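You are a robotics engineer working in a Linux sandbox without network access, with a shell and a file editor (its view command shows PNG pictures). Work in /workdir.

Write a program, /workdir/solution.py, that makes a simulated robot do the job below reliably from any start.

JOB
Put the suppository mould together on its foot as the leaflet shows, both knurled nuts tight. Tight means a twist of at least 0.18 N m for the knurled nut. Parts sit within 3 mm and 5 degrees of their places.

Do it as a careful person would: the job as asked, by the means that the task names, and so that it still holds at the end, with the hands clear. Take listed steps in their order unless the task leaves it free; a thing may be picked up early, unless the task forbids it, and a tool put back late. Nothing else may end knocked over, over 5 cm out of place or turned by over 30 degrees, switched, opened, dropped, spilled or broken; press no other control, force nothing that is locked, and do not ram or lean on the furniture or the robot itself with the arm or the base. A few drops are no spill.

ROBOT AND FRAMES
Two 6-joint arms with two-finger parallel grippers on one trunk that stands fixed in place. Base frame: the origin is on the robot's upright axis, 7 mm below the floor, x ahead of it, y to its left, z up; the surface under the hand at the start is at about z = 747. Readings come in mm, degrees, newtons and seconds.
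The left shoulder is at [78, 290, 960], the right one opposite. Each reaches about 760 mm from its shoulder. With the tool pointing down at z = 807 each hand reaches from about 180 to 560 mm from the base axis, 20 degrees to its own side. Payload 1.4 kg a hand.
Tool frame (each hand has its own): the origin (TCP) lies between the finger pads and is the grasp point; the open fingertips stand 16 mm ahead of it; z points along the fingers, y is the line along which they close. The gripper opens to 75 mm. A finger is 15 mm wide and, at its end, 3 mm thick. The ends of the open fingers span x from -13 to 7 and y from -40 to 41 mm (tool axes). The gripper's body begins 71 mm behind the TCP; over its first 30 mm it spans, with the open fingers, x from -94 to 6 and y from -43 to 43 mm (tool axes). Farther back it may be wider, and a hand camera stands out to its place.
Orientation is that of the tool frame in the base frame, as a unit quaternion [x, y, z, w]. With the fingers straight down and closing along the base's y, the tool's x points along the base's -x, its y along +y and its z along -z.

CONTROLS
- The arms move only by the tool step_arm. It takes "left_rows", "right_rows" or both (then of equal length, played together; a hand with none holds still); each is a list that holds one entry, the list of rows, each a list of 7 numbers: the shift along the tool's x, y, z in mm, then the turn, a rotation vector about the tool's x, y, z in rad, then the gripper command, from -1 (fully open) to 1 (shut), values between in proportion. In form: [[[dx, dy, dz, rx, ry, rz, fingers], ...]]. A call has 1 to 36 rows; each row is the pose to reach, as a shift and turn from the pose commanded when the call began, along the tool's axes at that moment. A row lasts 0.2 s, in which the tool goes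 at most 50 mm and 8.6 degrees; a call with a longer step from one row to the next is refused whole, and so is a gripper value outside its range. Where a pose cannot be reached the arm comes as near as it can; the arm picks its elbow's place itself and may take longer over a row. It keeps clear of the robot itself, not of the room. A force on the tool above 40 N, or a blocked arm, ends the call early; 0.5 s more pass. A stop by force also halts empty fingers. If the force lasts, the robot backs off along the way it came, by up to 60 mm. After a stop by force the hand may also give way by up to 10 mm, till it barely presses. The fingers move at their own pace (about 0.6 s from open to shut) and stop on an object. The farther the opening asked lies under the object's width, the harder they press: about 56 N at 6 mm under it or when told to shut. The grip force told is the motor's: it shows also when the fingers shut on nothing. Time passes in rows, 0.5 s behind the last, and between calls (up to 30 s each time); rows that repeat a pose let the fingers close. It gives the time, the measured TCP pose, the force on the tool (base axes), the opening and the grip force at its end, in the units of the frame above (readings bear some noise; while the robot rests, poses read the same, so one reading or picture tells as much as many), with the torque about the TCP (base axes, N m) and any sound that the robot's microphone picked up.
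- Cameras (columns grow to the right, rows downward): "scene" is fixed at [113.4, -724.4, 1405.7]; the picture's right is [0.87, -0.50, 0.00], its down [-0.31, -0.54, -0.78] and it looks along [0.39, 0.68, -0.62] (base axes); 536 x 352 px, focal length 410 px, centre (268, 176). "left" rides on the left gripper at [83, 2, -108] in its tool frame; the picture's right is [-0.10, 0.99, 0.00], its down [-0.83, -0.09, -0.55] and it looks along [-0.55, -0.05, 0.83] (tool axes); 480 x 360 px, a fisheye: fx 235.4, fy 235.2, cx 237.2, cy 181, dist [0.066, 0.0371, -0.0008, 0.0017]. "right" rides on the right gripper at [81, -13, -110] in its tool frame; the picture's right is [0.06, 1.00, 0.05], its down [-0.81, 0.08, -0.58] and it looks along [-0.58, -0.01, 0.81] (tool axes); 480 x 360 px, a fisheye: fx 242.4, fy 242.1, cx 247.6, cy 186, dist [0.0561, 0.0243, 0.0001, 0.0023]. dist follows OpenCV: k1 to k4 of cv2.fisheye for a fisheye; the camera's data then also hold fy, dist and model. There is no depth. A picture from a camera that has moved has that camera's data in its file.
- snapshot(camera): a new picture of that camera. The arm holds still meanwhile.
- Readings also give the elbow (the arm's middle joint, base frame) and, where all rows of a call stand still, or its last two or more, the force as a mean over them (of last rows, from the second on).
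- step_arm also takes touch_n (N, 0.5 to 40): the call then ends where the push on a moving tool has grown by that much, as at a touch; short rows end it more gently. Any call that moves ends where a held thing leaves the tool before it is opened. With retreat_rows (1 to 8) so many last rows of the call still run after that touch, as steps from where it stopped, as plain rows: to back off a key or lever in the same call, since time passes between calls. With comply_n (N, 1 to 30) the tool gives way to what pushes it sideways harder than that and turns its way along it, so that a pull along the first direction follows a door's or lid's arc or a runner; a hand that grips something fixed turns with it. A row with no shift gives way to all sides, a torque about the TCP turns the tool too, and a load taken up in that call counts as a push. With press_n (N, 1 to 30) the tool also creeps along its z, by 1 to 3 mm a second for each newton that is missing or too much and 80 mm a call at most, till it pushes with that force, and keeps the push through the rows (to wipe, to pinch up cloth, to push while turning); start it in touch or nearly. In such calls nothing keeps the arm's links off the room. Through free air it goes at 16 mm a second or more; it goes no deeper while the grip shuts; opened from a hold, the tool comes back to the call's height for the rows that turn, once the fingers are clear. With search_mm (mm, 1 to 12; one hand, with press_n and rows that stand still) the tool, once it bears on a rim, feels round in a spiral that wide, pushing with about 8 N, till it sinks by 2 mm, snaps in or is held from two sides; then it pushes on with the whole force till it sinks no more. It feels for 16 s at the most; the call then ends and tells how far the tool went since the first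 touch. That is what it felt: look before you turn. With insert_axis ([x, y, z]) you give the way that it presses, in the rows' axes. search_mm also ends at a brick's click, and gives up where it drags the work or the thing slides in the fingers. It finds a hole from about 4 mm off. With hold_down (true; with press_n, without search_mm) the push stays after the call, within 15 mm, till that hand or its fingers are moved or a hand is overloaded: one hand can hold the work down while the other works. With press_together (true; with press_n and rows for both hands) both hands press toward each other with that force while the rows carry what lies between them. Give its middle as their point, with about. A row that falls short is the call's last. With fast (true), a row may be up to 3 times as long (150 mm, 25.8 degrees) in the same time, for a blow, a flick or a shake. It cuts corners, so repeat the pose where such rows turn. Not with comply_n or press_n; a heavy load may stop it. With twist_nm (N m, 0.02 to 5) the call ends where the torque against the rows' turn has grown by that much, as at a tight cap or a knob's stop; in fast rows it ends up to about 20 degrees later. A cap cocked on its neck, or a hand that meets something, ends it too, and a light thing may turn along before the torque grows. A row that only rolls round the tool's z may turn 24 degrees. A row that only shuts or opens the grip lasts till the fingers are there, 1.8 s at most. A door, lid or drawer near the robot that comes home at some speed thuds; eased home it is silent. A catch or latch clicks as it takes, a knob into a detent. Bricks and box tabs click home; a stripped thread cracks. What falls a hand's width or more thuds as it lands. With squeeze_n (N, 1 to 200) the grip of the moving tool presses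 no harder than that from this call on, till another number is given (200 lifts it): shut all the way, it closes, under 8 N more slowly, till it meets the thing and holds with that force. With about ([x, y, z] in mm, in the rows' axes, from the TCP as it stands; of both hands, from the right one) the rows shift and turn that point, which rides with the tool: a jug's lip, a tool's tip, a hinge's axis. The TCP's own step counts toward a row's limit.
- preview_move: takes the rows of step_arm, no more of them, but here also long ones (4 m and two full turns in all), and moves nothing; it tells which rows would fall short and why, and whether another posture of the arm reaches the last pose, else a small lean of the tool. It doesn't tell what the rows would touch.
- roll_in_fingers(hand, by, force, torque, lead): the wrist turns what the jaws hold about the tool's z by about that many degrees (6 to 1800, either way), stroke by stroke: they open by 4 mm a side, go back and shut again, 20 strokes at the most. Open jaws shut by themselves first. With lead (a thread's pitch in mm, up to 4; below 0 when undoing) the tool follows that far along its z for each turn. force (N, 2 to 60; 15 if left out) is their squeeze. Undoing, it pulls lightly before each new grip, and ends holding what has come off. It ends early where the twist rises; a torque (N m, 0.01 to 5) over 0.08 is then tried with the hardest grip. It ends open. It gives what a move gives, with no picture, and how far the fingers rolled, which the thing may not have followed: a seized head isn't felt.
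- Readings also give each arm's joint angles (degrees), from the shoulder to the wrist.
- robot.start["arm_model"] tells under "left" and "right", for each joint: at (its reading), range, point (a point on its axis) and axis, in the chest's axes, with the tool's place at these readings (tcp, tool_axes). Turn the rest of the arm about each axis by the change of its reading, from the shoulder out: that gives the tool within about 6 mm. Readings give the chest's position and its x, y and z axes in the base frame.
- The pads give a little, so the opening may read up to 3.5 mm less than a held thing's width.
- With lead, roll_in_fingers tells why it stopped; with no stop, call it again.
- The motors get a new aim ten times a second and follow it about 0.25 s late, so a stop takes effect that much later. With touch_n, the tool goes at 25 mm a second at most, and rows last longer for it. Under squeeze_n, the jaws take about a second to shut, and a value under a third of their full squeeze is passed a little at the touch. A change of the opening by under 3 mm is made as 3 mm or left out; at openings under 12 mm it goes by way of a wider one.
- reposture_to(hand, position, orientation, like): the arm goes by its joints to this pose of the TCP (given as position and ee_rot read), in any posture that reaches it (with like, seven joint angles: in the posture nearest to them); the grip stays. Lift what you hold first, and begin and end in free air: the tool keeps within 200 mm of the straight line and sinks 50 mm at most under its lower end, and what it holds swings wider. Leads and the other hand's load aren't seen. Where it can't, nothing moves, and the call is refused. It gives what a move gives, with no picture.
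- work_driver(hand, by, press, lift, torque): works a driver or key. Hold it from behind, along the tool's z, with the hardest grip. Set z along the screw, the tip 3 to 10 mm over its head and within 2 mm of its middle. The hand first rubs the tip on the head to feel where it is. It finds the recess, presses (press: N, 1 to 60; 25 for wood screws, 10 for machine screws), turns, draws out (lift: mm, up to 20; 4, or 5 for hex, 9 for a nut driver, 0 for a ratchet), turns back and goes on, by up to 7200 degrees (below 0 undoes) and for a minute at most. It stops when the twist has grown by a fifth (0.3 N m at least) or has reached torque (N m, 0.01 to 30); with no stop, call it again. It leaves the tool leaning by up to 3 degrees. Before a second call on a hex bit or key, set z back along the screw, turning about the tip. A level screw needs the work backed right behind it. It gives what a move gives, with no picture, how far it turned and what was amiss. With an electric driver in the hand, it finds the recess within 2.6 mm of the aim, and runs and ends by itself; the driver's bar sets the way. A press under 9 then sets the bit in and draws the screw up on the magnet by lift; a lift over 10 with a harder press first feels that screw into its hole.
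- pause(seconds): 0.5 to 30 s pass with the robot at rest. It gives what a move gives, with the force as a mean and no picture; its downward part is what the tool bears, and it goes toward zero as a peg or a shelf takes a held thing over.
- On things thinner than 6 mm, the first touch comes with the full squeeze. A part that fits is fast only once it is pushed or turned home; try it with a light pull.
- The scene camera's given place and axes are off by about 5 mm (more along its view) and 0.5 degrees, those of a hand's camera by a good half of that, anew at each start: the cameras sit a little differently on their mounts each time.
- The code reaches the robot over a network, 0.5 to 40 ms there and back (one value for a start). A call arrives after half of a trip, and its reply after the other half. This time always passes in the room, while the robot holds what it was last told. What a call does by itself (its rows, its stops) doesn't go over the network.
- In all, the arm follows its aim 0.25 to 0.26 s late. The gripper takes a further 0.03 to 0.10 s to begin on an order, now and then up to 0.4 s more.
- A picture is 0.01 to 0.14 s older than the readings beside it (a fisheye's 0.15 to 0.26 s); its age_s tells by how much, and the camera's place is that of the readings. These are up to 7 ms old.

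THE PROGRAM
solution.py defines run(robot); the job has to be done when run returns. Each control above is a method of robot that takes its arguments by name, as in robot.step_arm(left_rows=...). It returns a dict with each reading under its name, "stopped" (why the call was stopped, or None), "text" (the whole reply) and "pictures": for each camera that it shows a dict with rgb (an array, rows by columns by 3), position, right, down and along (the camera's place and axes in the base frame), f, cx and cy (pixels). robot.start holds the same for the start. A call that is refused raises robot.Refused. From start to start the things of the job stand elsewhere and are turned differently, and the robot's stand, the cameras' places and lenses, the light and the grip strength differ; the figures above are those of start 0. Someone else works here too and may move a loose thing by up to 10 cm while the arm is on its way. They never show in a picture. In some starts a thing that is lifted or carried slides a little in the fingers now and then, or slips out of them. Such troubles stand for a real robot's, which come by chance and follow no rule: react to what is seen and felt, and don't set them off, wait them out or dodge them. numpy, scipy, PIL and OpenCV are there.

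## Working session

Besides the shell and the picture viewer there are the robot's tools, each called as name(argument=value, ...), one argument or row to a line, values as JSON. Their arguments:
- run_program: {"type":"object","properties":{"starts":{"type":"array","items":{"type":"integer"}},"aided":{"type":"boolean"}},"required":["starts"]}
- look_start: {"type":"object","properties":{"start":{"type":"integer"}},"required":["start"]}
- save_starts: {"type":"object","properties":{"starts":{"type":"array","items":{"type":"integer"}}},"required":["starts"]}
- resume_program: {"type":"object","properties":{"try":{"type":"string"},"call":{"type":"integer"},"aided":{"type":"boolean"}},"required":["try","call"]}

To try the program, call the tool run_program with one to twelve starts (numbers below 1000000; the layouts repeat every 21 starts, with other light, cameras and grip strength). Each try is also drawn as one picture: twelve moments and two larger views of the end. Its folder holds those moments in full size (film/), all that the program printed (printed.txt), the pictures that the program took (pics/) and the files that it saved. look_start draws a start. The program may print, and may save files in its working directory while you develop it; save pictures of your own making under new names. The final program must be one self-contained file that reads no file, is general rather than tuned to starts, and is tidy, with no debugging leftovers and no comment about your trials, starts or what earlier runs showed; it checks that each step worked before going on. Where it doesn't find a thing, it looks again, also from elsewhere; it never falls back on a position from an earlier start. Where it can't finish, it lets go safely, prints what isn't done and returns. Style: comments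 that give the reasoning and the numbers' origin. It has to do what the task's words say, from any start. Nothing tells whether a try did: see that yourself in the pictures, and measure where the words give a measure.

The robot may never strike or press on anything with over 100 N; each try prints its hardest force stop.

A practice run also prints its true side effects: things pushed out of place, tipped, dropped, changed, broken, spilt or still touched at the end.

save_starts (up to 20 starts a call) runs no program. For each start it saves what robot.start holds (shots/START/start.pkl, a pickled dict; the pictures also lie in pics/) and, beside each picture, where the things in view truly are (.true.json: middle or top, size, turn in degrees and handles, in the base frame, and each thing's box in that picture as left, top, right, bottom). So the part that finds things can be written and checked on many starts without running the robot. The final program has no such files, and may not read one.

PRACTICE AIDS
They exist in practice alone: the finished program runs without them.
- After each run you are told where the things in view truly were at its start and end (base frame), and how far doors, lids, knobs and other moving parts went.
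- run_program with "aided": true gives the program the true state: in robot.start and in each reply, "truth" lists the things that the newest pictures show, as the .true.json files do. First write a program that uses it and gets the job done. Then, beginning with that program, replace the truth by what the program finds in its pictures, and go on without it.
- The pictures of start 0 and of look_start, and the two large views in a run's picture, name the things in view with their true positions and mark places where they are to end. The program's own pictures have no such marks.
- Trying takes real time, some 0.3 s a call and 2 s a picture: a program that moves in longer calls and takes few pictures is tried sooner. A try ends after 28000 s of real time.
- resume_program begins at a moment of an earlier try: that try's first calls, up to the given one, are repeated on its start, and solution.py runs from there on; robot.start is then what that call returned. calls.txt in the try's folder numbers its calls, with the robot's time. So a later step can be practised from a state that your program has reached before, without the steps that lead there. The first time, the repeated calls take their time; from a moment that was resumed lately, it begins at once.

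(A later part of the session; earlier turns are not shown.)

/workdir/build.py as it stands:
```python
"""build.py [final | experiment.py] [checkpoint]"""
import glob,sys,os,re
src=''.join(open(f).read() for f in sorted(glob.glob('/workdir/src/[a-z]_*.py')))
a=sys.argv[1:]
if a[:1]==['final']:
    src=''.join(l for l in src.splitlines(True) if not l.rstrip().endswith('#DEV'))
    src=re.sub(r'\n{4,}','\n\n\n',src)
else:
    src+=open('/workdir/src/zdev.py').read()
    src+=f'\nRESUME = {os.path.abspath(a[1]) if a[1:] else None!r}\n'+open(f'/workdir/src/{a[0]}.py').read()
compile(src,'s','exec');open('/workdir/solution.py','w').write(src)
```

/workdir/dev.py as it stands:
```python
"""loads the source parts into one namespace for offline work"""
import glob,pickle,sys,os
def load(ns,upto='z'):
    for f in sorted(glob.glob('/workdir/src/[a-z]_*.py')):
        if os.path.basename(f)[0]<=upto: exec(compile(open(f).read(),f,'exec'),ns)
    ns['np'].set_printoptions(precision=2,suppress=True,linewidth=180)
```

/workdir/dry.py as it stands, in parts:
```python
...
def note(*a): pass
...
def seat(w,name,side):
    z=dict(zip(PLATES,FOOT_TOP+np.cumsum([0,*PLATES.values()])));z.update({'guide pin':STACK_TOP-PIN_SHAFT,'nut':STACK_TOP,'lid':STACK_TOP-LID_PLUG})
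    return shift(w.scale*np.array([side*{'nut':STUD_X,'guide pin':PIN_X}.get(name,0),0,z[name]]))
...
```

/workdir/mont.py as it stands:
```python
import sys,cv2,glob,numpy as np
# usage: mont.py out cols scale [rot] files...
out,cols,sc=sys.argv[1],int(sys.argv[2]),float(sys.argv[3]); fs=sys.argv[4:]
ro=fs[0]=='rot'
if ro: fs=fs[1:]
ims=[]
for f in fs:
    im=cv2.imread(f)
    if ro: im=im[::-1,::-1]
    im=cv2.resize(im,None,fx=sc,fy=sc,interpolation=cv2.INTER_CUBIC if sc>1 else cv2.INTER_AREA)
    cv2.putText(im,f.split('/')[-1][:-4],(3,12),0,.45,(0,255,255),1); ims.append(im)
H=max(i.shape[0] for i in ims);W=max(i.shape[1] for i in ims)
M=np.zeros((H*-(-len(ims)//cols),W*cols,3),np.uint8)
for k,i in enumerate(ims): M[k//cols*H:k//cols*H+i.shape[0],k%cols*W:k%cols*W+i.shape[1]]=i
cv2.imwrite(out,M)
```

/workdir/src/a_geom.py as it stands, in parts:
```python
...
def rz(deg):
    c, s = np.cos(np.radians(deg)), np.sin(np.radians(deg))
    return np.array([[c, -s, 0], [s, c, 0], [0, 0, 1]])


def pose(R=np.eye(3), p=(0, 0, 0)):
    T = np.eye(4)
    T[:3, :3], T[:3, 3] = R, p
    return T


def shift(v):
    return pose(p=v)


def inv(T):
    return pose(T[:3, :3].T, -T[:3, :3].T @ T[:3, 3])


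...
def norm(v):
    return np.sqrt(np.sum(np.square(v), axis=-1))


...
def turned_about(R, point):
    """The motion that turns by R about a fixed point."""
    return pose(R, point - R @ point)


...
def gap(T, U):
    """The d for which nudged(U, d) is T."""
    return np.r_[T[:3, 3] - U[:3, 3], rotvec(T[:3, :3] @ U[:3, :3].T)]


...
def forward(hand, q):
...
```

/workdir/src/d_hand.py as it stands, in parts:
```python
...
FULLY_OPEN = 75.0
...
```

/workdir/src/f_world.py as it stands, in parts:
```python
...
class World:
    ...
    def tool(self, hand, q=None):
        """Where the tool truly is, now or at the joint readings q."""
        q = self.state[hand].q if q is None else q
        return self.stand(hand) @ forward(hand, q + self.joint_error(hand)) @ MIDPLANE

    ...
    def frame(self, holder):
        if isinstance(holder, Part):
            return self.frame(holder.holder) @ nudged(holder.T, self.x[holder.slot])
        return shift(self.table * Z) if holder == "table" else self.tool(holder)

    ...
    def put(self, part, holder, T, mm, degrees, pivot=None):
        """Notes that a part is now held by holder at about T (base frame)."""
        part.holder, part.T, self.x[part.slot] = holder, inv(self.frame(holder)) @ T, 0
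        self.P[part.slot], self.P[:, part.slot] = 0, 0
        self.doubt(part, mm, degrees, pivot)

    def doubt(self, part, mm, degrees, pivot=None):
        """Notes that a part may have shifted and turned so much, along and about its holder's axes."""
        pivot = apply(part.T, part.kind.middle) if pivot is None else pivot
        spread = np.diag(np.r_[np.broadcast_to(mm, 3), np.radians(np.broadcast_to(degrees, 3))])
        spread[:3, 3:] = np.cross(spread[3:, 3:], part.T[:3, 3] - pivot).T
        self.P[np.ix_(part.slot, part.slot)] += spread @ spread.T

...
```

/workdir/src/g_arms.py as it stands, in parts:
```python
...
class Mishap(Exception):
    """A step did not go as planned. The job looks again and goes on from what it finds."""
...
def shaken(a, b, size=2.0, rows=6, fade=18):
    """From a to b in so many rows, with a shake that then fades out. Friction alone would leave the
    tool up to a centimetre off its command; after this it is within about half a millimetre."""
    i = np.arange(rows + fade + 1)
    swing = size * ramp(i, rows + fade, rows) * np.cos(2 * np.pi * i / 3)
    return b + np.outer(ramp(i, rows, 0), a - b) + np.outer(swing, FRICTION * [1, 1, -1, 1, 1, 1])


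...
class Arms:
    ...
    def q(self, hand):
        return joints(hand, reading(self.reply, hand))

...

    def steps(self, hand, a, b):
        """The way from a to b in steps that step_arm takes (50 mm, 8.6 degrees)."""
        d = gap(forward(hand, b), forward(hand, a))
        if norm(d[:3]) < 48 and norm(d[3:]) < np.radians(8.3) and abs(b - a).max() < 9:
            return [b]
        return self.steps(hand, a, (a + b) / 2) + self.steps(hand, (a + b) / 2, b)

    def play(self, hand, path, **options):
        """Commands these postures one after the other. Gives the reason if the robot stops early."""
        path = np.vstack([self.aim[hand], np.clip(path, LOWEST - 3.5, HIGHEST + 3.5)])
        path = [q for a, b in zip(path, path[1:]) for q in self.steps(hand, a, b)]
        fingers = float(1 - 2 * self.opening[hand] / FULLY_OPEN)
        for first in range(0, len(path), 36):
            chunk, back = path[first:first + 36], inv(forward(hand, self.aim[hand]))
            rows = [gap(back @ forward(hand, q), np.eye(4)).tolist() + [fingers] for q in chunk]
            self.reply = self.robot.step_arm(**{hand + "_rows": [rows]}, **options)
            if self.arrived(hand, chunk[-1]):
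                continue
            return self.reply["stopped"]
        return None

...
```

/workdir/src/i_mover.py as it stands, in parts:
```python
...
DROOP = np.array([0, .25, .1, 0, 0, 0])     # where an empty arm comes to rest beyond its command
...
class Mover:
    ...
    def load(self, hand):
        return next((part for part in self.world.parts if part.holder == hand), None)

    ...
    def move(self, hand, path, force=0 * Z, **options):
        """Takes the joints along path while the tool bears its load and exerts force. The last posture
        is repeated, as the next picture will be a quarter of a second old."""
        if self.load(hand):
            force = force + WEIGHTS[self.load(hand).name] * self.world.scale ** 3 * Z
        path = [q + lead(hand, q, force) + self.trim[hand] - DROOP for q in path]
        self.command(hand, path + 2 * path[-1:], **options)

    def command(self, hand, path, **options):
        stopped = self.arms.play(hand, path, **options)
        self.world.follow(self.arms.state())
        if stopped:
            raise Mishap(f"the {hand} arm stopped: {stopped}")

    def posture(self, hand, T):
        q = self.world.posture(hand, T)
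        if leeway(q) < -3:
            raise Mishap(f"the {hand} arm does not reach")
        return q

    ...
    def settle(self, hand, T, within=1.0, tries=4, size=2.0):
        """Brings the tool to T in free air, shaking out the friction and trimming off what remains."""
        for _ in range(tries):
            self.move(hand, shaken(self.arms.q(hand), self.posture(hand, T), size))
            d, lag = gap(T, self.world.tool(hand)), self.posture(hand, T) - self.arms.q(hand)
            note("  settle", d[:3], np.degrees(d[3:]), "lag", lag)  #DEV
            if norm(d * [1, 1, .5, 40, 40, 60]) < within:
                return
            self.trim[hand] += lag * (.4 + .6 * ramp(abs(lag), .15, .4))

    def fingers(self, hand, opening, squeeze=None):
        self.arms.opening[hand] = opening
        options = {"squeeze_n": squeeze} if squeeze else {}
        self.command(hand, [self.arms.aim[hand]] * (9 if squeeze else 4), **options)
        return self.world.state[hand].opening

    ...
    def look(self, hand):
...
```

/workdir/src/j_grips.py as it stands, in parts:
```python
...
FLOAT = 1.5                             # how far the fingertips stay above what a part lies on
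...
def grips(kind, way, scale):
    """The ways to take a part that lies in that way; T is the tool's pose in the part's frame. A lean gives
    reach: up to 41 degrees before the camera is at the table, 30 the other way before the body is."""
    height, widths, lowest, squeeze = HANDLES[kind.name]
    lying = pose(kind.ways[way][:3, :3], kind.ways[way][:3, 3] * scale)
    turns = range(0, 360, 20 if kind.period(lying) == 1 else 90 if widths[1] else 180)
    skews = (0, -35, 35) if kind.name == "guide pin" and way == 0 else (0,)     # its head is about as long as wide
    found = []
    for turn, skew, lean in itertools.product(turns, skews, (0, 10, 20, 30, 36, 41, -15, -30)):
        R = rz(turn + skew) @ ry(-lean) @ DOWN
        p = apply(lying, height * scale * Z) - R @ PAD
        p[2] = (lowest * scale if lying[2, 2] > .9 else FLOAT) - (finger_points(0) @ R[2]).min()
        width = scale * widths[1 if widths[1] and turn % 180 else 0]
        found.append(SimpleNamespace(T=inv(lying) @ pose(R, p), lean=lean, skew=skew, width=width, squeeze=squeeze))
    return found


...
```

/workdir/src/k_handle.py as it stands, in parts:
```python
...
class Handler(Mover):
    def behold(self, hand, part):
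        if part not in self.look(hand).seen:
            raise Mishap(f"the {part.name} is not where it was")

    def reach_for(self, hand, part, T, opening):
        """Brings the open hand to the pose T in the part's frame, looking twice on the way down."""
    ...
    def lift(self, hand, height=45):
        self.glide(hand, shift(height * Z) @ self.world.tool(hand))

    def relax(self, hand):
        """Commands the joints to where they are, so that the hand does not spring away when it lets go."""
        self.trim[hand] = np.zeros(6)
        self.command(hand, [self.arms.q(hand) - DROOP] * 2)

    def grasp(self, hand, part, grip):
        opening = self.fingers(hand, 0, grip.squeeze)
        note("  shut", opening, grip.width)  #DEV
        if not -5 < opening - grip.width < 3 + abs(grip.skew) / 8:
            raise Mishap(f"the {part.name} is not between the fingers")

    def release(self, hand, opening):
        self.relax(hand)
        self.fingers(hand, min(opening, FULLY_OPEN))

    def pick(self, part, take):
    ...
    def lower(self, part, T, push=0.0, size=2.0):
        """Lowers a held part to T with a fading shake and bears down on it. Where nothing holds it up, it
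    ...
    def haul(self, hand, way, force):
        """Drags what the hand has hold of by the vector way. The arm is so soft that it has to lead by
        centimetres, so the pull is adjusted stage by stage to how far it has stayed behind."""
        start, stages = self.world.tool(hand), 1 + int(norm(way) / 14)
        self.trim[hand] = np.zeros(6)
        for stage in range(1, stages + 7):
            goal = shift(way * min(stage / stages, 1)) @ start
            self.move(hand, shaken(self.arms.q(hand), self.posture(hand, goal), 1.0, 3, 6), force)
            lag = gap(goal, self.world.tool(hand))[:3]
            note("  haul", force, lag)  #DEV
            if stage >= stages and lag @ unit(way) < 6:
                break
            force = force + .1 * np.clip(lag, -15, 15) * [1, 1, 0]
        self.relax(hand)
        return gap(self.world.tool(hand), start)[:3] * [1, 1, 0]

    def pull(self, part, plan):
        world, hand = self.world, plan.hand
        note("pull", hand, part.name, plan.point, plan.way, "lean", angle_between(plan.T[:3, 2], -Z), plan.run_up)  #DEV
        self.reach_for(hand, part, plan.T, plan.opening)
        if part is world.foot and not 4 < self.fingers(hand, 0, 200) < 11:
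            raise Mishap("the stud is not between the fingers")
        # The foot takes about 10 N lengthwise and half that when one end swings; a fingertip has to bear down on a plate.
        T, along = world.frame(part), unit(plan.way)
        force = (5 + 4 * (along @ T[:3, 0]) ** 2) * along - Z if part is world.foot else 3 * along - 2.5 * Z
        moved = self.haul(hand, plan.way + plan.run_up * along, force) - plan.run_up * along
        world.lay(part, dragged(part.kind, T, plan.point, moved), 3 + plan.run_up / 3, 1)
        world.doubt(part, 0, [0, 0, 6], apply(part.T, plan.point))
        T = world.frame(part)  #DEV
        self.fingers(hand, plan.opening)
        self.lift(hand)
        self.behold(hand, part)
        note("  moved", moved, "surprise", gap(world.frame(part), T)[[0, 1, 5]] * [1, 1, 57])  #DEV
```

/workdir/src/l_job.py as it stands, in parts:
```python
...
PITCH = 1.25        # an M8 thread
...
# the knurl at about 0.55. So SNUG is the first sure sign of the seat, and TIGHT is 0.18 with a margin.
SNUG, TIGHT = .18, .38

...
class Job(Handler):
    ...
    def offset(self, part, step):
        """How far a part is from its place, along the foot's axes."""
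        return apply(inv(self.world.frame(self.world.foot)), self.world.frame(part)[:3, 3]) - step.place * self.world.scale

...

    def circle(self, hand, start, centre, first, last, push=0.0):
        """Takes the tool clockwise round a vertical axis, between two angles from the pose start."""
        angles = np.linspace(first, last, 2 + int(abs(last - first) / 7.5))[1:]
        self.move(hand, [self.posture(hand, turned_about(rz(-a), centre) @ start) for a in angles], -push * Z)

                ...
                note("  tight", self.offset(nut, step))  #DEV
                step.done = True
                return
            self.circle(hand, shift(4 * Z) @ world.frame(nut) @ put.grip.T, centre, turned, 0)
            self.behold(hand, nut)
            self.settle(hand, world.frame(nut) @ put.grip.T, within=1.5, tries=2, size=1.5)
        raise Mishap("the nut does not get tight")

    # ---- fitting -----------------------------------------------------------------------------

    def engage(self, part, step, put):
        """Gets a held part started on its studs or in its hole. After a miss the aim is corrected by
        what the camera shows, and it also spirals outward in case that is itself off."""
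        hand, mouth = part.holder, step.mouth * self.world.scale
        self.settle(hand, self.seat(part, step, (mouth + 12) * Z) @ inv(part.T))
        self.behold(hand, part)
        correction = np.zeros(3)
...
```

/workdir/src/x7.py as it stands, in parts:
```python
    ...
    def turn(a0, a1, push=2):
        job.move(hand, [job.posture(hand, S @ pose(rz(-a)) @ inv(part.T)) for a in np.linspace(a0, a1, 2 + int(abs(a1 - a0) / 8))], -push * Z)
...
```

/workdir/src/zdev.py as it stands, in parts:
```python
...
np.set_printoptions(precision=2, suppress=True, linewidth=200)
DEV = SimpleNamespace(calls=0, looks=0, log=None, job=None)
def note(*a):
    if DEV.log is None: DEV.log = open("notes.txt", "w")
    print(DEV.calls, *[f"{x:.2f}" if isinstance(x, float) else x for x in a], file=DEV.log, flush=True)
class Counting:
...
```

```bash
cd /workdir && for d in runs/009_* runs/010_* runs/008_*; do echo $d $(ls -l --time-style=+%T $d/solution.py | awk '{print $6}') $(ls -ltr --time-style=+%T $d/pics | sed -n 2p | awk '{print $6}') $(ls -ltr --time-style=+%T $d/pics | tail -1 | awk '{print $6}') $(ls -l --time-style=+%T $d/film.png | awk '{print $6}') $(tail -1 $d/calls.txt); done; for d in runs/01[3-9]* runs/02* runs/03*; do echo $d $(ls -l --time-style=+%T $d/solution.py | awk '{print $6}') $(ls -l --time-style=+%T $d/film.png | awk '{print $6}') $(tail -1 $d/calls.txt); done
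```

```text
runs/009_start0 11:37:17 00:00:00 00:00:00 00:00:00 38 62.4 s reposture_to
runs/009_start1 11:37:18 00:00:00 00:00:00 00:00:00 38 61.5 s reposture_to
runs/009_start10 11:37:51 00:00:00 00:00:00 00:00:00 38 61.5 s reposture_to
runs/009_start2 11:37:17 00:00:00 00:00:00 00:00:00 38 60.5 s reposture_to
runs/009_start3 11:37:48 00:00:00 00:00:00 00:00:00 38 61.5 s reposture_to
runs/009_start4 11:38:19 00:00:00 00:00:00 00:00:00 38 60.3 s reposture_to
runs/009_start5 11:38:20 00:00:00 00:00:00 00:00:00 38 60.9 s reposture_to
runs/009_start6 11:37:47 00:00:00 00:00:00 00:00:00 38 61.5 s reposture_to
runs/009_start7 11:37:18 00:00:00 00:00:00 00:00:00 38 60.4 s reposture_to
runs/009_start8 11:38:19 00:00:00 00:00:00 00:00:00 38 60.9 s reposture_to
runs/009_start9 11:37:49 00:00:00 00:00:00 00:00:00 38 62.0 s reposture_to
runs/010_start11 11:39:49 00:00:00 00:00:00 00:00:00 38 62.2 s reposture_to
runs/010_start12 11:40:19 00:00:00 00:00:00 00:00:00 38 61.6 s reposture_to
runs/010_start13 11:39:51 00:00:00 00:00:00 00:00:00 38 61.2 s reposture_to
runs/010_start14 11:40:56 00:00:00 00:00:00 00:00:00 38 61.0 s reposture_to
runs/010_start15 11:39:51 00:00:00 00:00:00 00:00:00 38 60.9 s reposture_to
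runs/010_start16 11:40:23 00:00:00 00:00:00 00:00:00 38 61.8 s reposture_to
runs/010_start17 11:40:20 00:00:00 00:00:00 00:00:00 38 60.3 s reposture_to
runs/010_start18 11:40:20 00:00:00 00:00:00 00:00:00 38 61.2 s reposture_to
runs/010_start19 11:40:57 00:00:00 00:00:00 00:00:00 38 60.4 s reposture_to
runs/010_start20 11:39:50 00:00:00 00:00:00 00:00:00 38 61.1 s reposture_to
runs/008_start0 11:18:14 00:00:00 00:00:00 00:00:00 159 315.3 s reposture_to
runs/008_start14 11:18:23 00:00:00 00:00:00 00:00:00 179 348.2 s reposture_to
runs/008_start2 11:18:22 00:00:00 00:00:00 00:00:00 179 348.7 s reposture_to
runs/008_start4 11:18:50 00:00:00 00:00:00 00:00:00 179 362.5 s reposture_to
runs/008_start7 11:18:46 00:00:00 00:00:00 00:00:00 179 330.1 s reposture_to
runs/008_start8 11:18:24 00:00:00 00:00:00 00:00:00 159 309.6 s reposture_to
runs/013_start12 12:26:15 00:00:00 190 526.8 s snapshot
runs/014_start12 12:35:36 00:00:00 90 208.7 s snapshot
runs/015_start12 12:45:27 00:00:00 74 212.1 s snapshot
runs/016_start12 12:49:34 00:00:00 210 607.3 s step_arm
runs/017_start12 12:58:25 00:00:00 278 825.1 s step_arm
runs/018_start12 13:07:52 00:00:00 296 850.8 s step_arm
runs/019_start12 13:13:43 00:00:00 261 791.1 s step_arm
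runs/020_start12 13:18:51 00:00:00 366 1108.6 s snapshot
runs/021_start12 13:35:16 00:00:00 378 1162.4 s snapshot
runs/022_start12 13:49:00 00:00:00 366 1108.6 s snapshot
runs/023_start12 13:50:13 00:00:00 396 1207.4 s snapshot
runs/024_start12 13:53:28 00:00:00 402 1225.6 s snapshot
runs/025_start12 13:56:50 00:00:00 414 1255.5 s snapshot
runs/026_start12 14:00:02 00:00:00 432 1274.3 s snapshot
runs/027_start12 14:03:56 00:00:00 516 1474.6 s snapshot
runs/028_start12 14:13:53 00:00:00 547 1516.4 s step_arm
runs/029_start12 14:23:56 00:00:00 485 1537.1 s snapshot
runs/030_start12 14:32:27 00:00:00 416 1263.5 s snapshot
runs/031_start12 14:36:21 00:00:00 555 1756.5 s step_arm
runs/032_start12 14:50:56 00:00:00 833 2356.8 s step_arm
```

```bash
cd /workdir && for r in 013 016 017 019 020 021 023; do awk '/ pick /{p=$0} /settle/{s=$0} /shut/{if(p)print p, "|", substr(s,1,48), "|", $3, $4; p=""}' runs/$r*/notes.txt; done
```

```text
42 pick left tip plate 0 | 48   settle [-0.7   0.7  -0.34] [ 0.19 -0.1   0. | 43.20 43.77
60 pick right barrel plate 10 | 67   settle [-0.28 -0.53 -0.64] [ 0.08  0.18 -0. | 43.20 43.76
80 pick left pouring frame 0 | 88   settle [-0.47  0.33 -0.7 ] [ 0.03  0.05 -0. | 42.80 43.79
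100 pick right lid 0 | 107   settle [-0.15 -0.41 -0.32] [0.03 0.07 0.12 | 11.20 10.94
118 pick right nut 0 | 125   settle [ 0.05 -0.11  0.03] [-0.02 -0.23 -0 | 26.30 28.14
136 pick right nut 0 | 142   settle [-0.4  -0.78 -1.03] [ 0.05  0.12 -0 | 26.30 28.14
153 pick right guide pin -15 | 159   settle [-0.28 -0.29 -1.87] [-0.04  0.37 -0 | 14.00 15.72
170 pick left guide pin 0 | 178   settle [ 0.23 -0.36 -0.59] [ 0.09 -0.17 -0 | 14.40 15.71
62 pick left guide pin 30 0 | 69   settle [-0.27 -0.04 -2.03] [0.13 0.01 0.16] | 14.00 15.80
99 pick right nut 0 0 | 106   settle [-0.67 -0.6  -0.89] [-0.13  0.07 -0 | 26.30 28.30
180 pick right tip plate 0 0 | 188   settle [-0.29 -0.55  0.12] [-0.2   0.16 -0 | 43.20 43.56
180 pick right tip plate 0 0 | 188   settle [0.27 0.54 0.18] [-0.19  0.17 -0.2  | 43.20 43.56
207 pick right barrel plate 0 0 | 214   settle [ 0.13 -0.32 -0.32] [ 0.11 -0.11  0 | 43.60 43.56
234 pick left pouring frame 0 0 | 241   settle [-0.33 -0.09 -0.9 ] [ 0.18 -0.09  0 | 42.80 43.56
253 pick right pouring frame 0 0 | 261   settle [ 0.52  0.84 -0.17] [ 0.17 -0.1   0 | 42.80 43.56
278 pick left guide pin 0 0 | 287   settle [ 0.23 -0.02 -1.17] [-0.14  0.04  0 | 14.40 15.64
300 pick right guide pin -30 0 | 309   settle [-0.87 -0.07 -2.15] [ 0.05  0.21 -0 | 14.00 15.64
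331 pick left guide pin 0 0 | 339   settle [-0.44 -0.34 -0.22] [-0.03 -0.02 -0 | 14.00 15.64
351 pick left guide pin -30 0 | 359   settle [-2.34 -0.15 -2.59] [-0.39  0.26  0 | 14.40 15.64
351 pick left guide pin -30 0 | 359   settle [-1.3  -0.38 -2.47] [-0.31  0.31  0 | 14.00 15.64
382 pick right nut 0 0 | 389   settle [-0.9  -0.17 -0.98] [0.   0.09 0.05 | 26.30 28.02
```

```bash
cd /workdir && export OMP_NUM_THREADS=1 OPENBLAS_NUM_THREADS=1 && python3 - <<'E'
def sub(f,*pairs):
    s=open(f).read()
    for a,b in zip(pairs[::2],pairs[1::2]):
        assert s.count(a)==1,(f,a,s.count(a))
        s=s.replace(a,b)
    open(f,'w').write(s)
open('ed.py','w').write('''def sub(f,*pairs):
    import glob
    f=glob.glob(f'/workdir/src/{f}*.py')[0];s=open(f).read()
    for a,b in zip(pairs[::2],pairs[1::2]):
        if isinstance(a,tuple):
            i=s.index(a[0]);j=s.index(a[1],i+1) if a[1] else len(s);s=s[:i]+b+s[j:]
        else:
            assert s.count(a)==1,(f,a,s.count(a))
            s=s.replace(a,b)
    open(f,'w').write(s)
''')
from ed import sub
sub('g_','''    def steps(self, hand, a, b):
        """The way from a to b in steps that step_arm takes (50 mm, 8.6 degrees)."""
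        d = gap(forward(hand, b), forward(hand, a))
        if norm(d[:3]) < 48 and norm(d[3:]) < np.radians(8.3) and abs(b - a).max() < 9:
            return [b]
        return self.steps(hand, a, (a + b) / 2) + self.steps(hand, (a + b) / 2, b)
''','''    def steps(self, hand, a, b, pace):
        """The way from a to b in steps that step_arm takes (50 mm, 8.6 degrees; more in fast rows)."""
        d = gap(forward(hand, b), forward(hand, a)) / pace
        if norm(d[:3]) < 48 and norm(d[3:]) < np.radians(8.3) and abs(b - a).max() < 9 * pace:
            return [b]
        return self.steps(hand, a, (a + b) / 2, pace) + self.steps(hand, (a + b) / 2, b, pace)
''','self.steps(hand, a, b)]','self.steps(hand, a, b, 1 + options.get("fast", 0))]')
sub('i_','''        options = {"squeeze_n": squeeze} if squeeze else {}
        self.command(hand, [self.arms.aim[hand]] * (9 if squeeze else 4), **options)''','''        self.command(hand, [self.arms.aim[hand]] * 2, **({"squeeze_n": squeeze} if squeeze else {}))''',
'norm(d * [1, 1, .5, 40, 40, 60])','norm(d * [1, 1, .35, 40, 40, 60])')
sub('j_','''else FLOAT) - (finger''','''else FLOAT) + abs(lean) / 25 - (finger''')
sub('k_',('    def relax(','    def grasp('),'',
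'''        self.relax(hand)
        self.fingers(hand, min(opening, FULLY_OPEN))
''','''        """Lets go. The joints are commanded to where they are, or the hand would spring away."""
        self.trim[hand] = np.zeros(6)
        self.command(hand, [self.arms.q(hand) - DROOP])
        self.fingers(hand, min(opening, FULLY_OPEN))
''','''        self.relax(hand)
        return gap''','''        return gap''','''        self.fingers(hand, plan.opening)
''','''        self.release(hand, plan.opening)
''')
sub('l_',('    def circle(','    # ---- fitting'),'''    def circle(self, hand, start, centre, first, last):
        """The postures that take the tool clockwise round a vertical axis, between two angles from the pose start."""
        angles = np.linspace(first, last, 2 + int(abs(last - first) / 14))[1:]
        return [self.posture(hand, turned_about(rz(-a), centre) @ start) for a in angles]

    def threads(self, nut, step, span):
        """Gives a nut that rests on its stud the first turn. It has caught the thread if it then stands a light pull."""
        hand, T = nut.holder, self.seat(nut, step, self.offset(nut, step) * [.5, .5, 1])
        self.move(hand, self.circle(hand, T @ inv(nut.T), T[:3, 3], 0, span), -2 * Z)
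        if self.lower(nut, T @ pose(rz(-span)), -3.0, 1.0) < 3:
            return True
        self.move(hand, self.circle(hand, shift(8 * Z) @ T @ inv(nut.T), T[:3, 3], span, 0))
        return False

    def stroke(self, hand, nut, span, stride):
        """Turns the gripped nut by up to span degrees, in small steps while it bears. Gives the angle, and
        whether the nut is tight; a weak grip slips before TIGHT, which shows as a twist that stays high."""
        start, turned, twists = self.world.tool(hand), 0, [SNUG * (stride < span)]
        while turned < span:
            onward = min(turned + (stride if twists[-1] < SNUG and max(twists) < FIRM else 4), span)
            self.move(hand, self.circle(hand, start, self.world.frame(nut)[:3, 3], turned, onward), fast=True)
            turned = onward
            twists.append(self.arms.reply[hand + "_wrist_torque"][2])
            if twists[-1] >= TIGHT or sum(twist >= FIRM for twist in twists) > 5:
                note("  twists", twists)  #DEV
                return turned, True
        note("  twists", twists)  #DEV
        return turned, False

    def tighten(self, nut, step, put):
        """Runs a started nut down stroke by stroke, seeing it sink, till the twist shows that it is tight."""
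        world, hand = self.world, put.hand
        world.put(nut, world.foot, pose(put.T[:3, :3], world.frame(nut)[:3, 3]), [.3, .3, 1], [.3, .3, 0])
        self.reach_for(hand, nut, put.grip.T, put.opening)
        for _ in range(int(1.5 * 360 * step.mouth / PITCH / put.span)):
            self.grasp(hand, nut, put.grip)
            turned, tight = self.stroke(hand, nut, put.span - 10, 360 if self.offset(nut, step)[2] > 2 else 21)
            self.release(hand, put.opening)
            nut.T = shift(-PITCH * turned / 360 * Z) @ nut.T
            world.doubt(nut, [0, 0, .2], 0)
            if tight:
                self.lift(hand)
                self.look(hand)
                note("  tight", self.offset(nut, step))  #DEV
                step.done = True
                return
            T = world.frame(nut) @ put.grip.T
            back = self.circle(hand, shift(4 * Z) @ T, world.frame(nut)[:3, 3], turned, 0)
            self.move(hand, [*back, *shaken(back[-1], self.posture(hand, T), 1.5, 2, 8)], fast=True)
            self.behold(hand, nut)
            note("  regrip", gap(world.frame(nut) @ put.grip.T, world.tool(hand))[:3], self.offset(nut, step)[2])  #DEV
            if norm(gap(world.frame(nut) @ put.grip.T, world.tool(hand))[:3]) > 2.5:
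                self.settle(hand, world.frame(nut) @ put.grip.T, within=2.0, size=1.5)
        raise Mishap("the nut does not get tight")

''','SNUG, TIGHT = .18, .38','SNUG, FIRM, TIGHT = .18, .28, .38')
sub('zdev','print(DEV.calls, *','print(DEV.calls, *(a[0] == "CHECKPOINT") * [f"[{time.time() - DEV.t0:.0f}]"], *','job=None)','job=None, t0=time.time())')
E
cat dry.py; python3 build.py x3
```

```text
"""kinematic dry run of the plans on the surveyed layouts"""
from dev import *
import time
load(globals(),'j')
def note(*a): pass
class FA:
    def __init__(s,start): s.robot=SimpleNamespace(start=start)
    def state(s): return {h:SimpleNamespace(q=PARKED[h]*1.,opening=0) for h in SIDE}
def setup(st):
    d=pickle.load(open(f'v/w{st}.pkl','rb'));w=World(FA(d['start']));w.x,w.P=d['x'],d['P']
    for p,(h,T) in zip(w.parts,d['parts']):
        p.holder,p.T=h,T
        if p.name=='nut': p.T=shift(T[:3,3]*[1,1,0])
    S=Space(w);S.heights=np.minimum(S.heights,d['heights']);S.carve([]);return w,S,Planner(w,S)
def seat(w,name,side):
    z=dict(zip(PLATES,FOOT_TOP+np.cumsum([0,*PLATES.values()])));z.update({'guide pin':STACK_TOP-PIN_SHAFT,'nut':STACK_TOP,'lid':STACK_TOP-LID_PLUG})
    return shift(w.scale*np.array([side*{'nut':STUD_X,'guide pin':PIN_X}.get(name,0),0,z[name]]))
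K=.36
def px(p): return (int((480-p[1])*K),int((900-p[0])*K))
def dry(st,tall=False):
    w,S,P=setup(st);log=[];im=np.full((int(800*K),int(1200*K),3),255,np.uint8)
    if tall:
        b=w.named('pin block')[0];w.lay(b,w.frame(b)@pose(inv(b.kind.ways[b.kind.way(b.T)])[:3,:3]@ry(-90)),1,1)
    import lay
    def draw(p,t=1): cv2.drawContours(im,[cv2.convexHull(np.array([px(a) for a in w.hull(p)]))],0,[v for k,v in lay.COL.items() if p.name in k][0],t)
    for p in w.parts: draw(p,-1)
    def relay(p,f,off=()):
        r=P.relay(p,f,off)
        if not r: return False
        w.lay(p,r.put.T,1,1);draw(p);log.append(f'R:{p.name[:3]}{r.take.hand[0]}{r.take.grip.lean}({r.cost:.0f})');return True
    def drag(p):
        d=P.drag(p)
        if not d: return False
        if d.cleared: return relay(min(d.cleared,key=lambda c:w.distance(p,w.hull(c)).min()),[],[d.swept])
        lean=angle_between(d.T[:3,2],-Z)
        w.lay(p,dragged(p.kind,w.frame(p),d.point,d.way),1,1);draw(p);log.append(f'{p.name[0]}{d.hand[0]}{lean:.0f}');return True
    for i in range(30):
        if P.shortfall(w.foot,w.frame(w.foot))==0: break
        if not drag(w.foot): log.append('FOOT STUCK');return log,im
    else: log.append('FOOT LOOP');return log,im
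    for name,side in [(n,0) for n in PLATES]+[('guide pin',-1),('guide pin',1),('nut',-1),('nut',1),('lid',0)]:
        p=[p for p in w.named(name) if p.holder=='table'][0];s=seat(w,name,side)
        for i in range(12):
            f=P.fittings(p,s)
            if not f: log.append('NO FITTING '+name);break
            c=P.carry(p,w.frame(p),f)
            if c: log.append(f'[{name[:3]} {c.take.hand[0]}{c.take.grip.lean} {c.cost:.1f}]');break
            if relay(p,f): continue
            o=P.hindrance(p)
            if o and relay(o,[],[w.hull(p)]): continue
            if name in PLATES and drag(p): continue
            log.append('STUCK '+name);break
        else: log.append('LOOP '+name)
        w.put(p,w.foot,w.frame(w.foot)@s,1,1)
    return log,im
if __name__=='__main__':
    for st in sys.argv[1:]:
        t=time.time();log,im=dry(int(st.rstrip('t')),st[-1]=='t');print(st,f'{time.time()-t:.0f}s',*log,flush=True);cv2.imwrite(f'v/d{st}.png',im)
```

```bash
cd /workdir && export OMP_NUM_THREADS=1 OPENBLAS_NUM_THREADS=1 && python3 - <<'E'
from ed import sub
sub('zdev','''            return f(**kw)''','''            r = f(**kw)
            if name == "snapshot": DEV.truth = r.get("truth")
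            if "heard" in r["text"] or "sound" in r["text"]: note("SOUND", [l for l in r["text"].splitlines() if "heard" in l or "sound" in l])
            return r''','job=None,','job=None, truth=None,','hand=v.hand, parts','hand=v.hand, truth=DEV.truth, parts')
E
python3 build.py x3; (python3 dry.py $(seq 0 20) > v/dry.txt 2>&1 &)
```

```text
(no output)
```

run_program(
  starts=[0,7,9,15],
  aided=true,
)

```text
start 0: the program ran to its end; ended at 502 s after 164 calls; force stops 0; side effects: none; picture: runs/033_start0/film.png
truly, at the start (base frame, mm): tip plate middle [477.0, 156.0, 754.0], turned 107.0 degrees; barrel plate middle [678.0, -182.0, 756.0], turned -92.0 degrees; pouring frame middle [639.0, 132.0, 752.0], turned 96.0 degrees; guide pin middle [470.0, -330.0, 753.0], turned 166.0 degrees; guide pin middle [399.0, -88.0, 753.0], turned -11.0 degrees; dust lid middle [444.0, -413.0, 759.0], turned 111.0 degrees; knurled nut middle [439.0, -177.0, 761.0], turned 52.0 degrees; knurled nut middle [440.0, 31.0, 761.0], turned 170.0 degrees; pin block middle [496.0, -13.0, 763.0], turned -136.0 degrees; mould foot middle [574.0, -147.0, 779.0], turned -100.0 degrees
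truly, at the end (base frame, mm): tip plate middle [477.0, 156.0, 754.0], turned 107.0 degrees; barrel plate middle [678.0, -182.0, 756.0], turned -92.0 degrees; pouring frame middle [639.0, 132.0, 752.0], turned 96.0 degrees; guide pin middle [470.0, -330.0, 753.0], turned 166.0 degrees; guide pin middle [399.0, -88.0, 753.0], turned -11.0 degrees; dust lid middle [444.0, -413.0, 759.0], turned 111.0 degrees; knurled nut middle [333.0, -18.0, 759.0], turned -70.0 degrees; knurled nut middle [440.0, 31.0, 761.0], turned 170.0 degrees; pin block middle [496.0, -13.0, 763.0], turned -136.0 degrees; mould foot middle [574.0, -147.0, 779.0], turned -100.0 degrees
mishaps tip plate the nut is not where it was

start 7: the program ran to its end; ended at 2018 s after 703 calls; force stops 0; side effects: none; picture: runs/033_start7/film.png
truly, at the start (base frame, mm): tip plate middle [428.0, -321.0, 755.0], turned -167.0 degrees; barrel plate middle [402.0, 257.0, 757.0], turned -103.0 degrees; pouring frame middle [569.0, 304.0, 753.0], turned 122.0 degrees; guide pin middle [315.0, -61.0, 754.0], turned -46.0 degrees; guide pin middle [527.0, 225.0, 754.0], turned -134.0 degrees; dust lid middle [427.0, -246.0, 760.0], turned 169.0 degrees; knurled nut middle [601.0, -238.0, 762.0], turned 93.0 degrees; knurled nut middle [459.0, -101.0, 762.0], turned 151.0 degrees; pin block middle [495.0, 85.0, 770.0], turned -111.0 degrees; mould foot middle [569.0, 5.0, 781.0], turned -107.0 degrees
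truly, at the end (base frame, mm): tip plate middle [404.0, -132.0, 771.0], turned -128.0 degrees; barrel plate middle [403.0, -132.0, 787.0], turned -128.0 degrees; pouring frame middle [403.0, -132.0, 801.0], turned 52.0 degrees; guide pin middle [370.0, -174.0, 794.0], turned 171.0 degrees; guide pin middle [436.0, -90.0, 794.0], turned 12.0 degrees; dust lid middle [403.0, -133.0, 813.0], turned 52.0 degrees; knurled nut middle [451.0, -71.0, 820.0], turned 127.0 degrees; knurled nut middle [356.0, -193.0, 820.0], turned -56.0 degrees; mould foot middle [403.0, -132.0, 781.0], turned -128.0 degrees
done 0 2072

start 9: the program ran to its end; ended at 2068 s after 731 calls; force stops 0; side effects: none; picture: runs/033_start9/film.png
truly, at the start (base frame, mm): tip plate middle [431.0, -291.0, 747.0], turned -161.0 degrees; barrel plate middle [513.0, 179.0, 749.0], turned -25.0 degrees; pouring frame middle [566.0, 315.0, 745.0], turned -126.0 degrees; guide pin middle [444.0, -7.0, 746.0], turned -164.0 degrees; guide pin middle [334.0, 75.0, 746.0], turned 19.0 degrees; dust lid middle [595.0, -312.0, 753.0], turned 53.0 degrees; knurled nut middle [440.0, -121.0, 755.0], turned 177.0 degrees; knurled nut middle [382.0, -57.0, 755.0], turned -124.0 degrees; pin block middle [451.0, 67.0, 757.0], turned -102.0 degrees; mould foot middle [568.0, -68.0, 775.0], turned -105.0 degrees
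truly, at the end (base frame, mm): tip plate middle [442.0, -198.0, 764.0], turned -112.0 degrees; barrel plate middle [442.0, -198.0, 781.0], turned -112.0 degrees; pouring frame middle [442.0, -198.0, 796.0], turned 68.0 degrees; guide pin middle [421.0, -250.0, 788.0], turned 53.0 degrees; guide pin middle [464.0, -146.0, 788.0], turned 23.0 degrees; dust lid middle [443.0, -199.0, 808.0], turned 68.0 degrees; knurled nut middle [473.0, -123.0, 816.0], turned 176.0 degrees; knurled nut middle [412.0, -273.0, 816.0], turned -7.0 degrees; mould foot middle [443.0, -198.0, 775.0], turned -112.0 degrees
done 1 2035

start 15: the program ran to its end; ended at 467 s after 163 calls; force stops 0; side effects: sm frame is still touched; picture: runs/033_start15/film.png
truly, at the start (base frame, mm): tip plate middle [483.0, 41.0, 748.0], turned 56.0 degrees; barrel plate middle [534.0, -539.0, 751.0], turned 75.0 degrees; pouring frame middle [648.0, -10.0, 746.0], turned 30.0 degrees; guide pin middle [357.0, -189.0, 748.0], turned -25.0 degrees; guide pin middle [294.0, -100.0, 748.0], turned 42.0 degrees; dust lid middle [406.0, -620.0, 755.0], turned -4.0 degrees; knurled nut middle [466.0, -503.0, 756.0], turned -47.0 degrees; knurled nut middle [197.0, -333.0, 756.0], turned -110.0 degrees; pin block middle [366.0, -272.0, 788.0], turned 92.0 degrees; mould foot middle [497.0, -294.0, 776.0], turned -89.0 degrees
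truly, at the end (base frame, mm): tip plate middle [496.0, -293.0, 766.0], turned 91.0 degrees; barrel plate middle [496.0, -294.0, 783.0], turned -89.0 degrees; pouring frame middle [498.0, -292.0, 848.0], turned 91.0 degrees; guide pin middle [357.0, -189.0, 748.0], turned -25.0 degrees; guide pin middle [294.0, -100.0, 748.0], turned 42.0 degrees; dust lid middle [406.0, -620.0, 755.0], turned -4.0 degrees; knurled nut middle [466.0, -503.0, 756.0], turned -47.0 degrees; knurled nut middle [197.0, -333.0, 756.0], turned -110.0 degrees; mould foot middle [497.0, -294.0, 776.0], turned -89.0 degrees; pin block middle [366.0, -272.0, 788.0], turned 92.0 degrees; leaflet middle [726.0, -369.0, 884.0], turned -101.0 degrees
mishaps pouring frame the pouring frame is not where it was
```

```bash
cd /workdir; cut -c1-330 v/dry.txt; for d in runs/033*; do echo $d; grep -E "MISHAP|SOUND|seek|found|seated|tight" $d/notes.txt | cut -c1-120; tail -1 $d/calls.txt; done
```

```text
0 11s R:nutr0(0) fr15 fr28 fr15 fr0 [tip l41 2.5] br36 br28 [bar r36 1.5] pl28 [pou l41 1.9] R:guir0(1) [gui r-30 1.0] R:guir30(3) [gui l-30 1.0] [nut r0 1.9] [nut r0 2.1] [lid r0 0.0]
1 18s R:lidr0(0) R:guir0(0) R:guir30(1) fr28 fr15 fr0 fr0 fr15 fr0 [tip r0 0.9] R:barl10(1) [bar r0 0.0] [pou r0 0.0] R:guir0(1) [gui r-30 1.0] [gui l-30 1.7] R:nutl41(3) [nut r0 2.0] R:nutr41(4) [nut r0 2.1] [lid r0 0.0]
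2 32s R:guir10(0) R:lidr0(0) fr36 fr28 fr15 fr0 fr0 fr0 fr0 fr0 R:tipl0(0) [tip r0 0.0] br47 br42 br36 [bar r36 1.2] R:poul20(1) [pou r0 0.0] [gui r-30 1.6] R:guir0(1) [gui r-30 1.0] [nut r0 1.9] R:nutl0(2) [nut r0 1.9] [lid r0 0.0]
3 16s R:lidr0(0) fr28 fr0 fr0 fr0 fr0 fr0 [tip r20 0.7] R:barl0(0) [bar r0 0.0] R:poul0(0) [pou r0 0.0] R:guil20(8) [gui l-30 1.0] R:guil30(2) [gui l-30 1.0] [nut r0 1.9] [nut r0 2.1] [lid r0 0.0]
4 12s R:poul20(1) fl15 fl0 fl15 fl0 fl0 [tip l0 0.0] br28 R:barr41(1) [bar l0 0.0] [pou l0 0.0] R:guir20(2) [gui r-30 1.0] R:guir20(2) [gui l-30 1.0] R:nutr0(2) [nut l0 2.1] R:nutr0(2) [nut l0 2.0] R:lidr0(0) [lid l0 0.0]
5 43s R:lidr20(1) R:tipr0(0) fr28 fr28 fr0 fr0 fr15 fr0 fr0 [tip r0 0.0] R:barl0(0) [bar r0 0.0] R:poul41(2) [pou r0 0.0] R:guir20(2) [gui r-30 1.0] [gui r-30 3.1] [nut r0 2.1] [nut r0 3.0] [lid r0 0.0]
6 18s R:guir0(0) fr0 fr0 fr0 fr0 fr0 R:tipl-15(1) [tip r0 0.0] [bar r41 2.3] R:poul0(0) [pou r0 0.0] R:guir0(1) [gui r-30 1.0] R:guir0(1) [gui r-30 1.0] [nut r0 1.9] [nut r0 2.0] [lid r0 0.0]
7 20s R:nutr0(0) R:lidr0(0) fr15 fr0 fr0 fr0 fr0 fr0 [tip r0 0.0] [bar r41 2.1] R:poul10(0) [pou r0 0.0] R:guil0(1) [gui l-30 1.0] R:guil0(1) [gui r-30 1.0] [nut r0 1.9] [nut r0 3.0] [lid r0 0.0]
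8 10s R:nutr0(0) fr0 fr15 fr0 [tip r41 1.7] [bar r30 1.0] pl36 pl36 R:poul41(1) [pou r0 0.0] R:guir20(2) [gui r-30 1.0] R:guil0(1) [gui l-30 1.0] [nut r0 1.9] [nut r0 2.0] [lid r0 0.0]
9 18s R:tipr0(0) fr15 fr0 fr0 fr0 fr0 fr0 [tip r0 0.0] R:barl0(1) [bar r0 0.0] R:poul10(1) [pou r0 0.0] R:guir0(1) [gui r-30 1.0] R:guil0(1) [gui l-30 1.0] [nut r0 2.0] [nut r0 2.2] [lid r20 0.8]
10 24s R:tipl0(0) fl28 fl15 fl0 fl28 fl0 fl0 fl0 fl0 [tip l0 0.0] R:lidr36(1) R:guir10(0) bl42 bl28 [bar l41 2.0] [pou l0 0.0] [gui r-30 2.1] R:guil0(1) [gui l-30 1.0] R:nutr20(3) [nut l0 1.9] [nut l0 1.9] [lid l30 1.1]
11 7s fr0 fr0 fr0 fr0 [tip r30 1.0] [bar r10 0.3] R:poul0(0) [pou r0 0.0] [gui l-30 1.0] R:guil36(8) [gui l-30 1.0] [nut r0 1.8] [nut r0 1.9] [lid r0 0.0]
12 12s R:barr10(0) R:guil30(3) fr0 fr0 fr15 fr0 [tip r0 0.0] [bar r0 0.0] R:poul0(0) [pou r0 0.0] R:guil0(1) [gui r-30 1.0] [gui l-30 1.0] [nut r0 1.9] [nut r0 2.0] [lid r0 0.0]
13 9s fr0 fr15 fr0 fr0 R:tipl20(1) [tip r0 0.0] [bar r0 0.9] [pou r20 0.7] R:guir0(1) [gui r-30 1.0] R:guir36(10) [gui r-30 1.0] [nut r0 1.9] [nut r0 1.9] [lid r0 0.0]
14 16s R:nutr0(0) R:guir0(0) fr15 fr0 fl28 fr15 fr0 tr36 tr28 tr15 [tip r10 0.4] R:barl0(1) [bar r0 0.0] [pou l41 1.4] R:guir0(1) [gui r-30 1.0] [gui r-30 1.4] [nut r0 1.9] [nut r0 1.9] [lid r0 0.0]
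15 1s [tip r20 0.7] [bar r30 2.0] [pou r41 2.5] R:guir0(1) [gui r-30 1.0] R:guir0(1) [gui r-30 1.0] R:nutr-30(4) [nut r0 2.2] [nut r0 2.0] [lid r0 0.2]
16 28s R:lidr0(0) fl15 fr15 fr0 fr0 fr0 fr0 fr0 [tip r41 2.0] [bar r41 2.2] R:poul0(0) [pou r0 0.0] [gui l-30 1.6] [gui l-30 1.2] [nut r0 1.9] [nut r0 2.0] [lid r0 0.0]
17 7s fr28 fr15 fr0 tr42 tr28 [tip r36 1.6] [bar r36 1.4] [pou r30 1.0] R:guil10(2) [gui r-30 1.5] R:guil30(2) [gui l-30 1.0] [nut r0 2.1] [nut r0 2.0] [lid r0 0.0]
18 12s R:tipl0(0) fl0 fl0 fl28 fl15 fl0 [tip l0 0.0] [bar l0 0.0] R:pour-30(2) [pou l0 0.0] R:guil0(1) [gui l-30 1.4] R:guil0(1) [gui l-30 1.0] [nut l0 2.0] R:nutr0(2) [nut l0 1.9] [lid l0 0.0]
19 22s R:guil20(1) R:guir0(0) R:nutr0(0) fr15 fr0 fr0 fr0 fr0 [tip r0 0.0] [bar r36 1.2] R:poul0(0) [pou r0 0.0] R:guir0(1) [gui r-30 1.1] [gui l-30 1.0] [nut r0 1.9] R:nutr36(3) [nut r0 2.2] [lid r0 0.0]
20 23s R:guir0(0) R:lidr0(0) R:nutr0(0) fr36 fr28 fr15 fr0 fr0 fr15 fr0 tl15 R:tipl0(0) [tip r0 0.0] br28 [bar r36 1.6] R:poul0(0) [pou r0 0.0] R:guir0(1) [gui r-30 1.0] R:guir0(1) [gui r-30 1.0] [nut r0 2.0] [nut r0 2.2] [lid r0 0.0]
runs/033_start0
44 MISHAP the nut is not where it was
46 seek nut [ 431.52 -182.06   -0.04]
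90 seek guide pin [ 455.19 -360.19    3.23]
93   found [ 457.37 -360.43    3.22] 0
93 seek nut [466.28 255.87   7.67]
117   found [488.89 -85.81  13.38] 1
120 MISHAP the nut is not where it was
127 MISHAP the nut is not where it was
129 seek nut [489.14 -87.01  13.37]
132   found [489.16 -86.21  13.37] 1
137 MISHAP the nut is not where it was
143 MISHAP the nut is not where it was
164 MISHAP the nut is not where it was
164 502.2 s snapshot
runs/033_start15
69   seated [ 0.38  0.55 -0.03]
69 seek guide pin [276.49 -83.63   3.61]
77   found [276.65 -83.73   3.57] 0
105   seated [-0.02  0.44  0.14]
105 seek nut [ 453.11 -499.04   14.93]
107   found [ 463.48 -509.2     0.  ] 0
107 seek guide pin [276.68 -83.73   3.57]
111   found [275.5  -84.61   3.57] 0
127 SOUND ['heard: thud']
127 MISHAP the right arm stopped: stopped in row 7 (right hand): the held thing left the tool; the commanded pose is now
130 seek pouring frame [634.31 -21.44 166.16]
133   found [633.   -24.52  -0.  ] 0
147 MISHAP the pouring frame is not where it was
151 MISHAP the pouring frame is not where it was
155 MISHAP the pouring frame is not where it was
159 MISHAP the pouring frame is not where it was
163 MISHAP the pouring frame is not where it was
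163 466.6 s snapshot
runs/033_start7
249   seated [ 0.67 -0.04 -0.03]
276   seated [-0.12  0.03  0.11]
326   seated [ 0.19 -0.21 -0.53]
382   seated [-0.  0.  0.]
434   seated [-0.28  0.08  0.14]
464   seated [ 0.16 -0.06  7.42]
552   tight [-0.25 -0.26  0.51]
579   seated [-0.33  0.17  7.5 ]
677   tight [-0.18 -0.18  0.46]
701   seated [-0.73  0.1  -0.  ]
703 2017.7 s step_arm
runs/033_start9
224 MISHAP the tip plate is not where it was
226 seek tip plate [ 396.95 -462.73   -0.03]
228   found [ 473.69 -492.42   -0.  ] 0
254   seated [-0.12  0.14 -0.23]
298   seated [0.43 0.33 0.1 ]
343   seated [1.01 0.42 6.85]
391   seated [ 0.  0. -0.]
436   seated [-0.01 -0.09 -0.05]
462   seated [ 0.12 -0.28  8.51]
559   tight [-0.47 -0.46  0.68]
606   seated [ 0.25 -0.41  8.8 ]
703   tight [-0.35 -0.99 -0.15]
729   seated [ 0.  0. -0.]
731 2067.9 s step_arm
```

```bash
cd /workdir && export OMP_NUM_THREADS=1 OPENBLAS_NUM_THREADS=1 && cat > tr.py <<'E'
"""tr.py run name [lo hi]: truth history"""
import sys,glob,pickle
last=None
for f in sorted(glob.glob(f'runs/{sys.argv[1]}/look*.pkl')):
    t=pickle.load(open(f,'rb')).get('truth') or []
    n=int(f[-8:-4])
    if sys.argv[3:] and not int(sys.argv[3])<=n<=int(sys.argv[4]): continue
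    s=[([int(a) for a in u['centre']],int(u['yaw']),u['tilt']) for u in t if sys.argv[2] in u['name']]
    if s and s!=last: print(n,*s);last=s
E
python3 tr.py 033_start0 nut | head -30; python3 mont.py v/m.png 4 0.42 runs/033_start0/look00{44,46,48,50,52,54,56,58}.jpg; ls runs/033_start0/look*.jpg | head -12
```

```text
44 ([493, -91, 760], 6, 82) ([440, 31, 761], 170, 0)
46 ([491, -93, 760], -20, 90) ([440, 31, 761], 170, 0)
156 ([490, -93, 801], -19, 90) ([440, 31, 761], 170, 0)
158 ([330, -16, 804], -117, 89) ([440, 31, 761], 170, 0)
164 ([333, -18, 759], -70, 72) ([440, 31, 761], 170, 0)
runs/033_start0/look0044.jpg
runs/033_start0/look0046.jpg
runs/033_start0/look0048.jpg
runs/033_start0/look0051.jpg
runs/033_start0/look0053.jpg
runs/033_start0/look0057.jpg
runs/033_start0/look0061.jpg
runs/033_start0/look0063.jpg
runs/033_start0/look0066.jpg
runs/033_start0/look0069.jpg
runs/033_start0/look0071.jpg
runs/033_start0/look0076.jpg[ WARN:0@0.019] global loadsave.cpp:275 findDecoder imread_('runs/033_start0/look0050.jpg'): can't open/read file: check file path/integrity
Traceback (most recent call last):
  File "/workdir/mont.py", line 10, in <module>
    im=cv2.resize(im,None,fx=sc,fy=sc,interpolation=cv2.INTER_CUBIC if sc>1 else cv2.INTER_AREA)
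cv2.error: OpenCV(4.12.0) /io/opencv/modules/imgproc/src/resize.cpp:4208: error: (-215:Assertion failed) !ssize.empty() in function 'resize'
```

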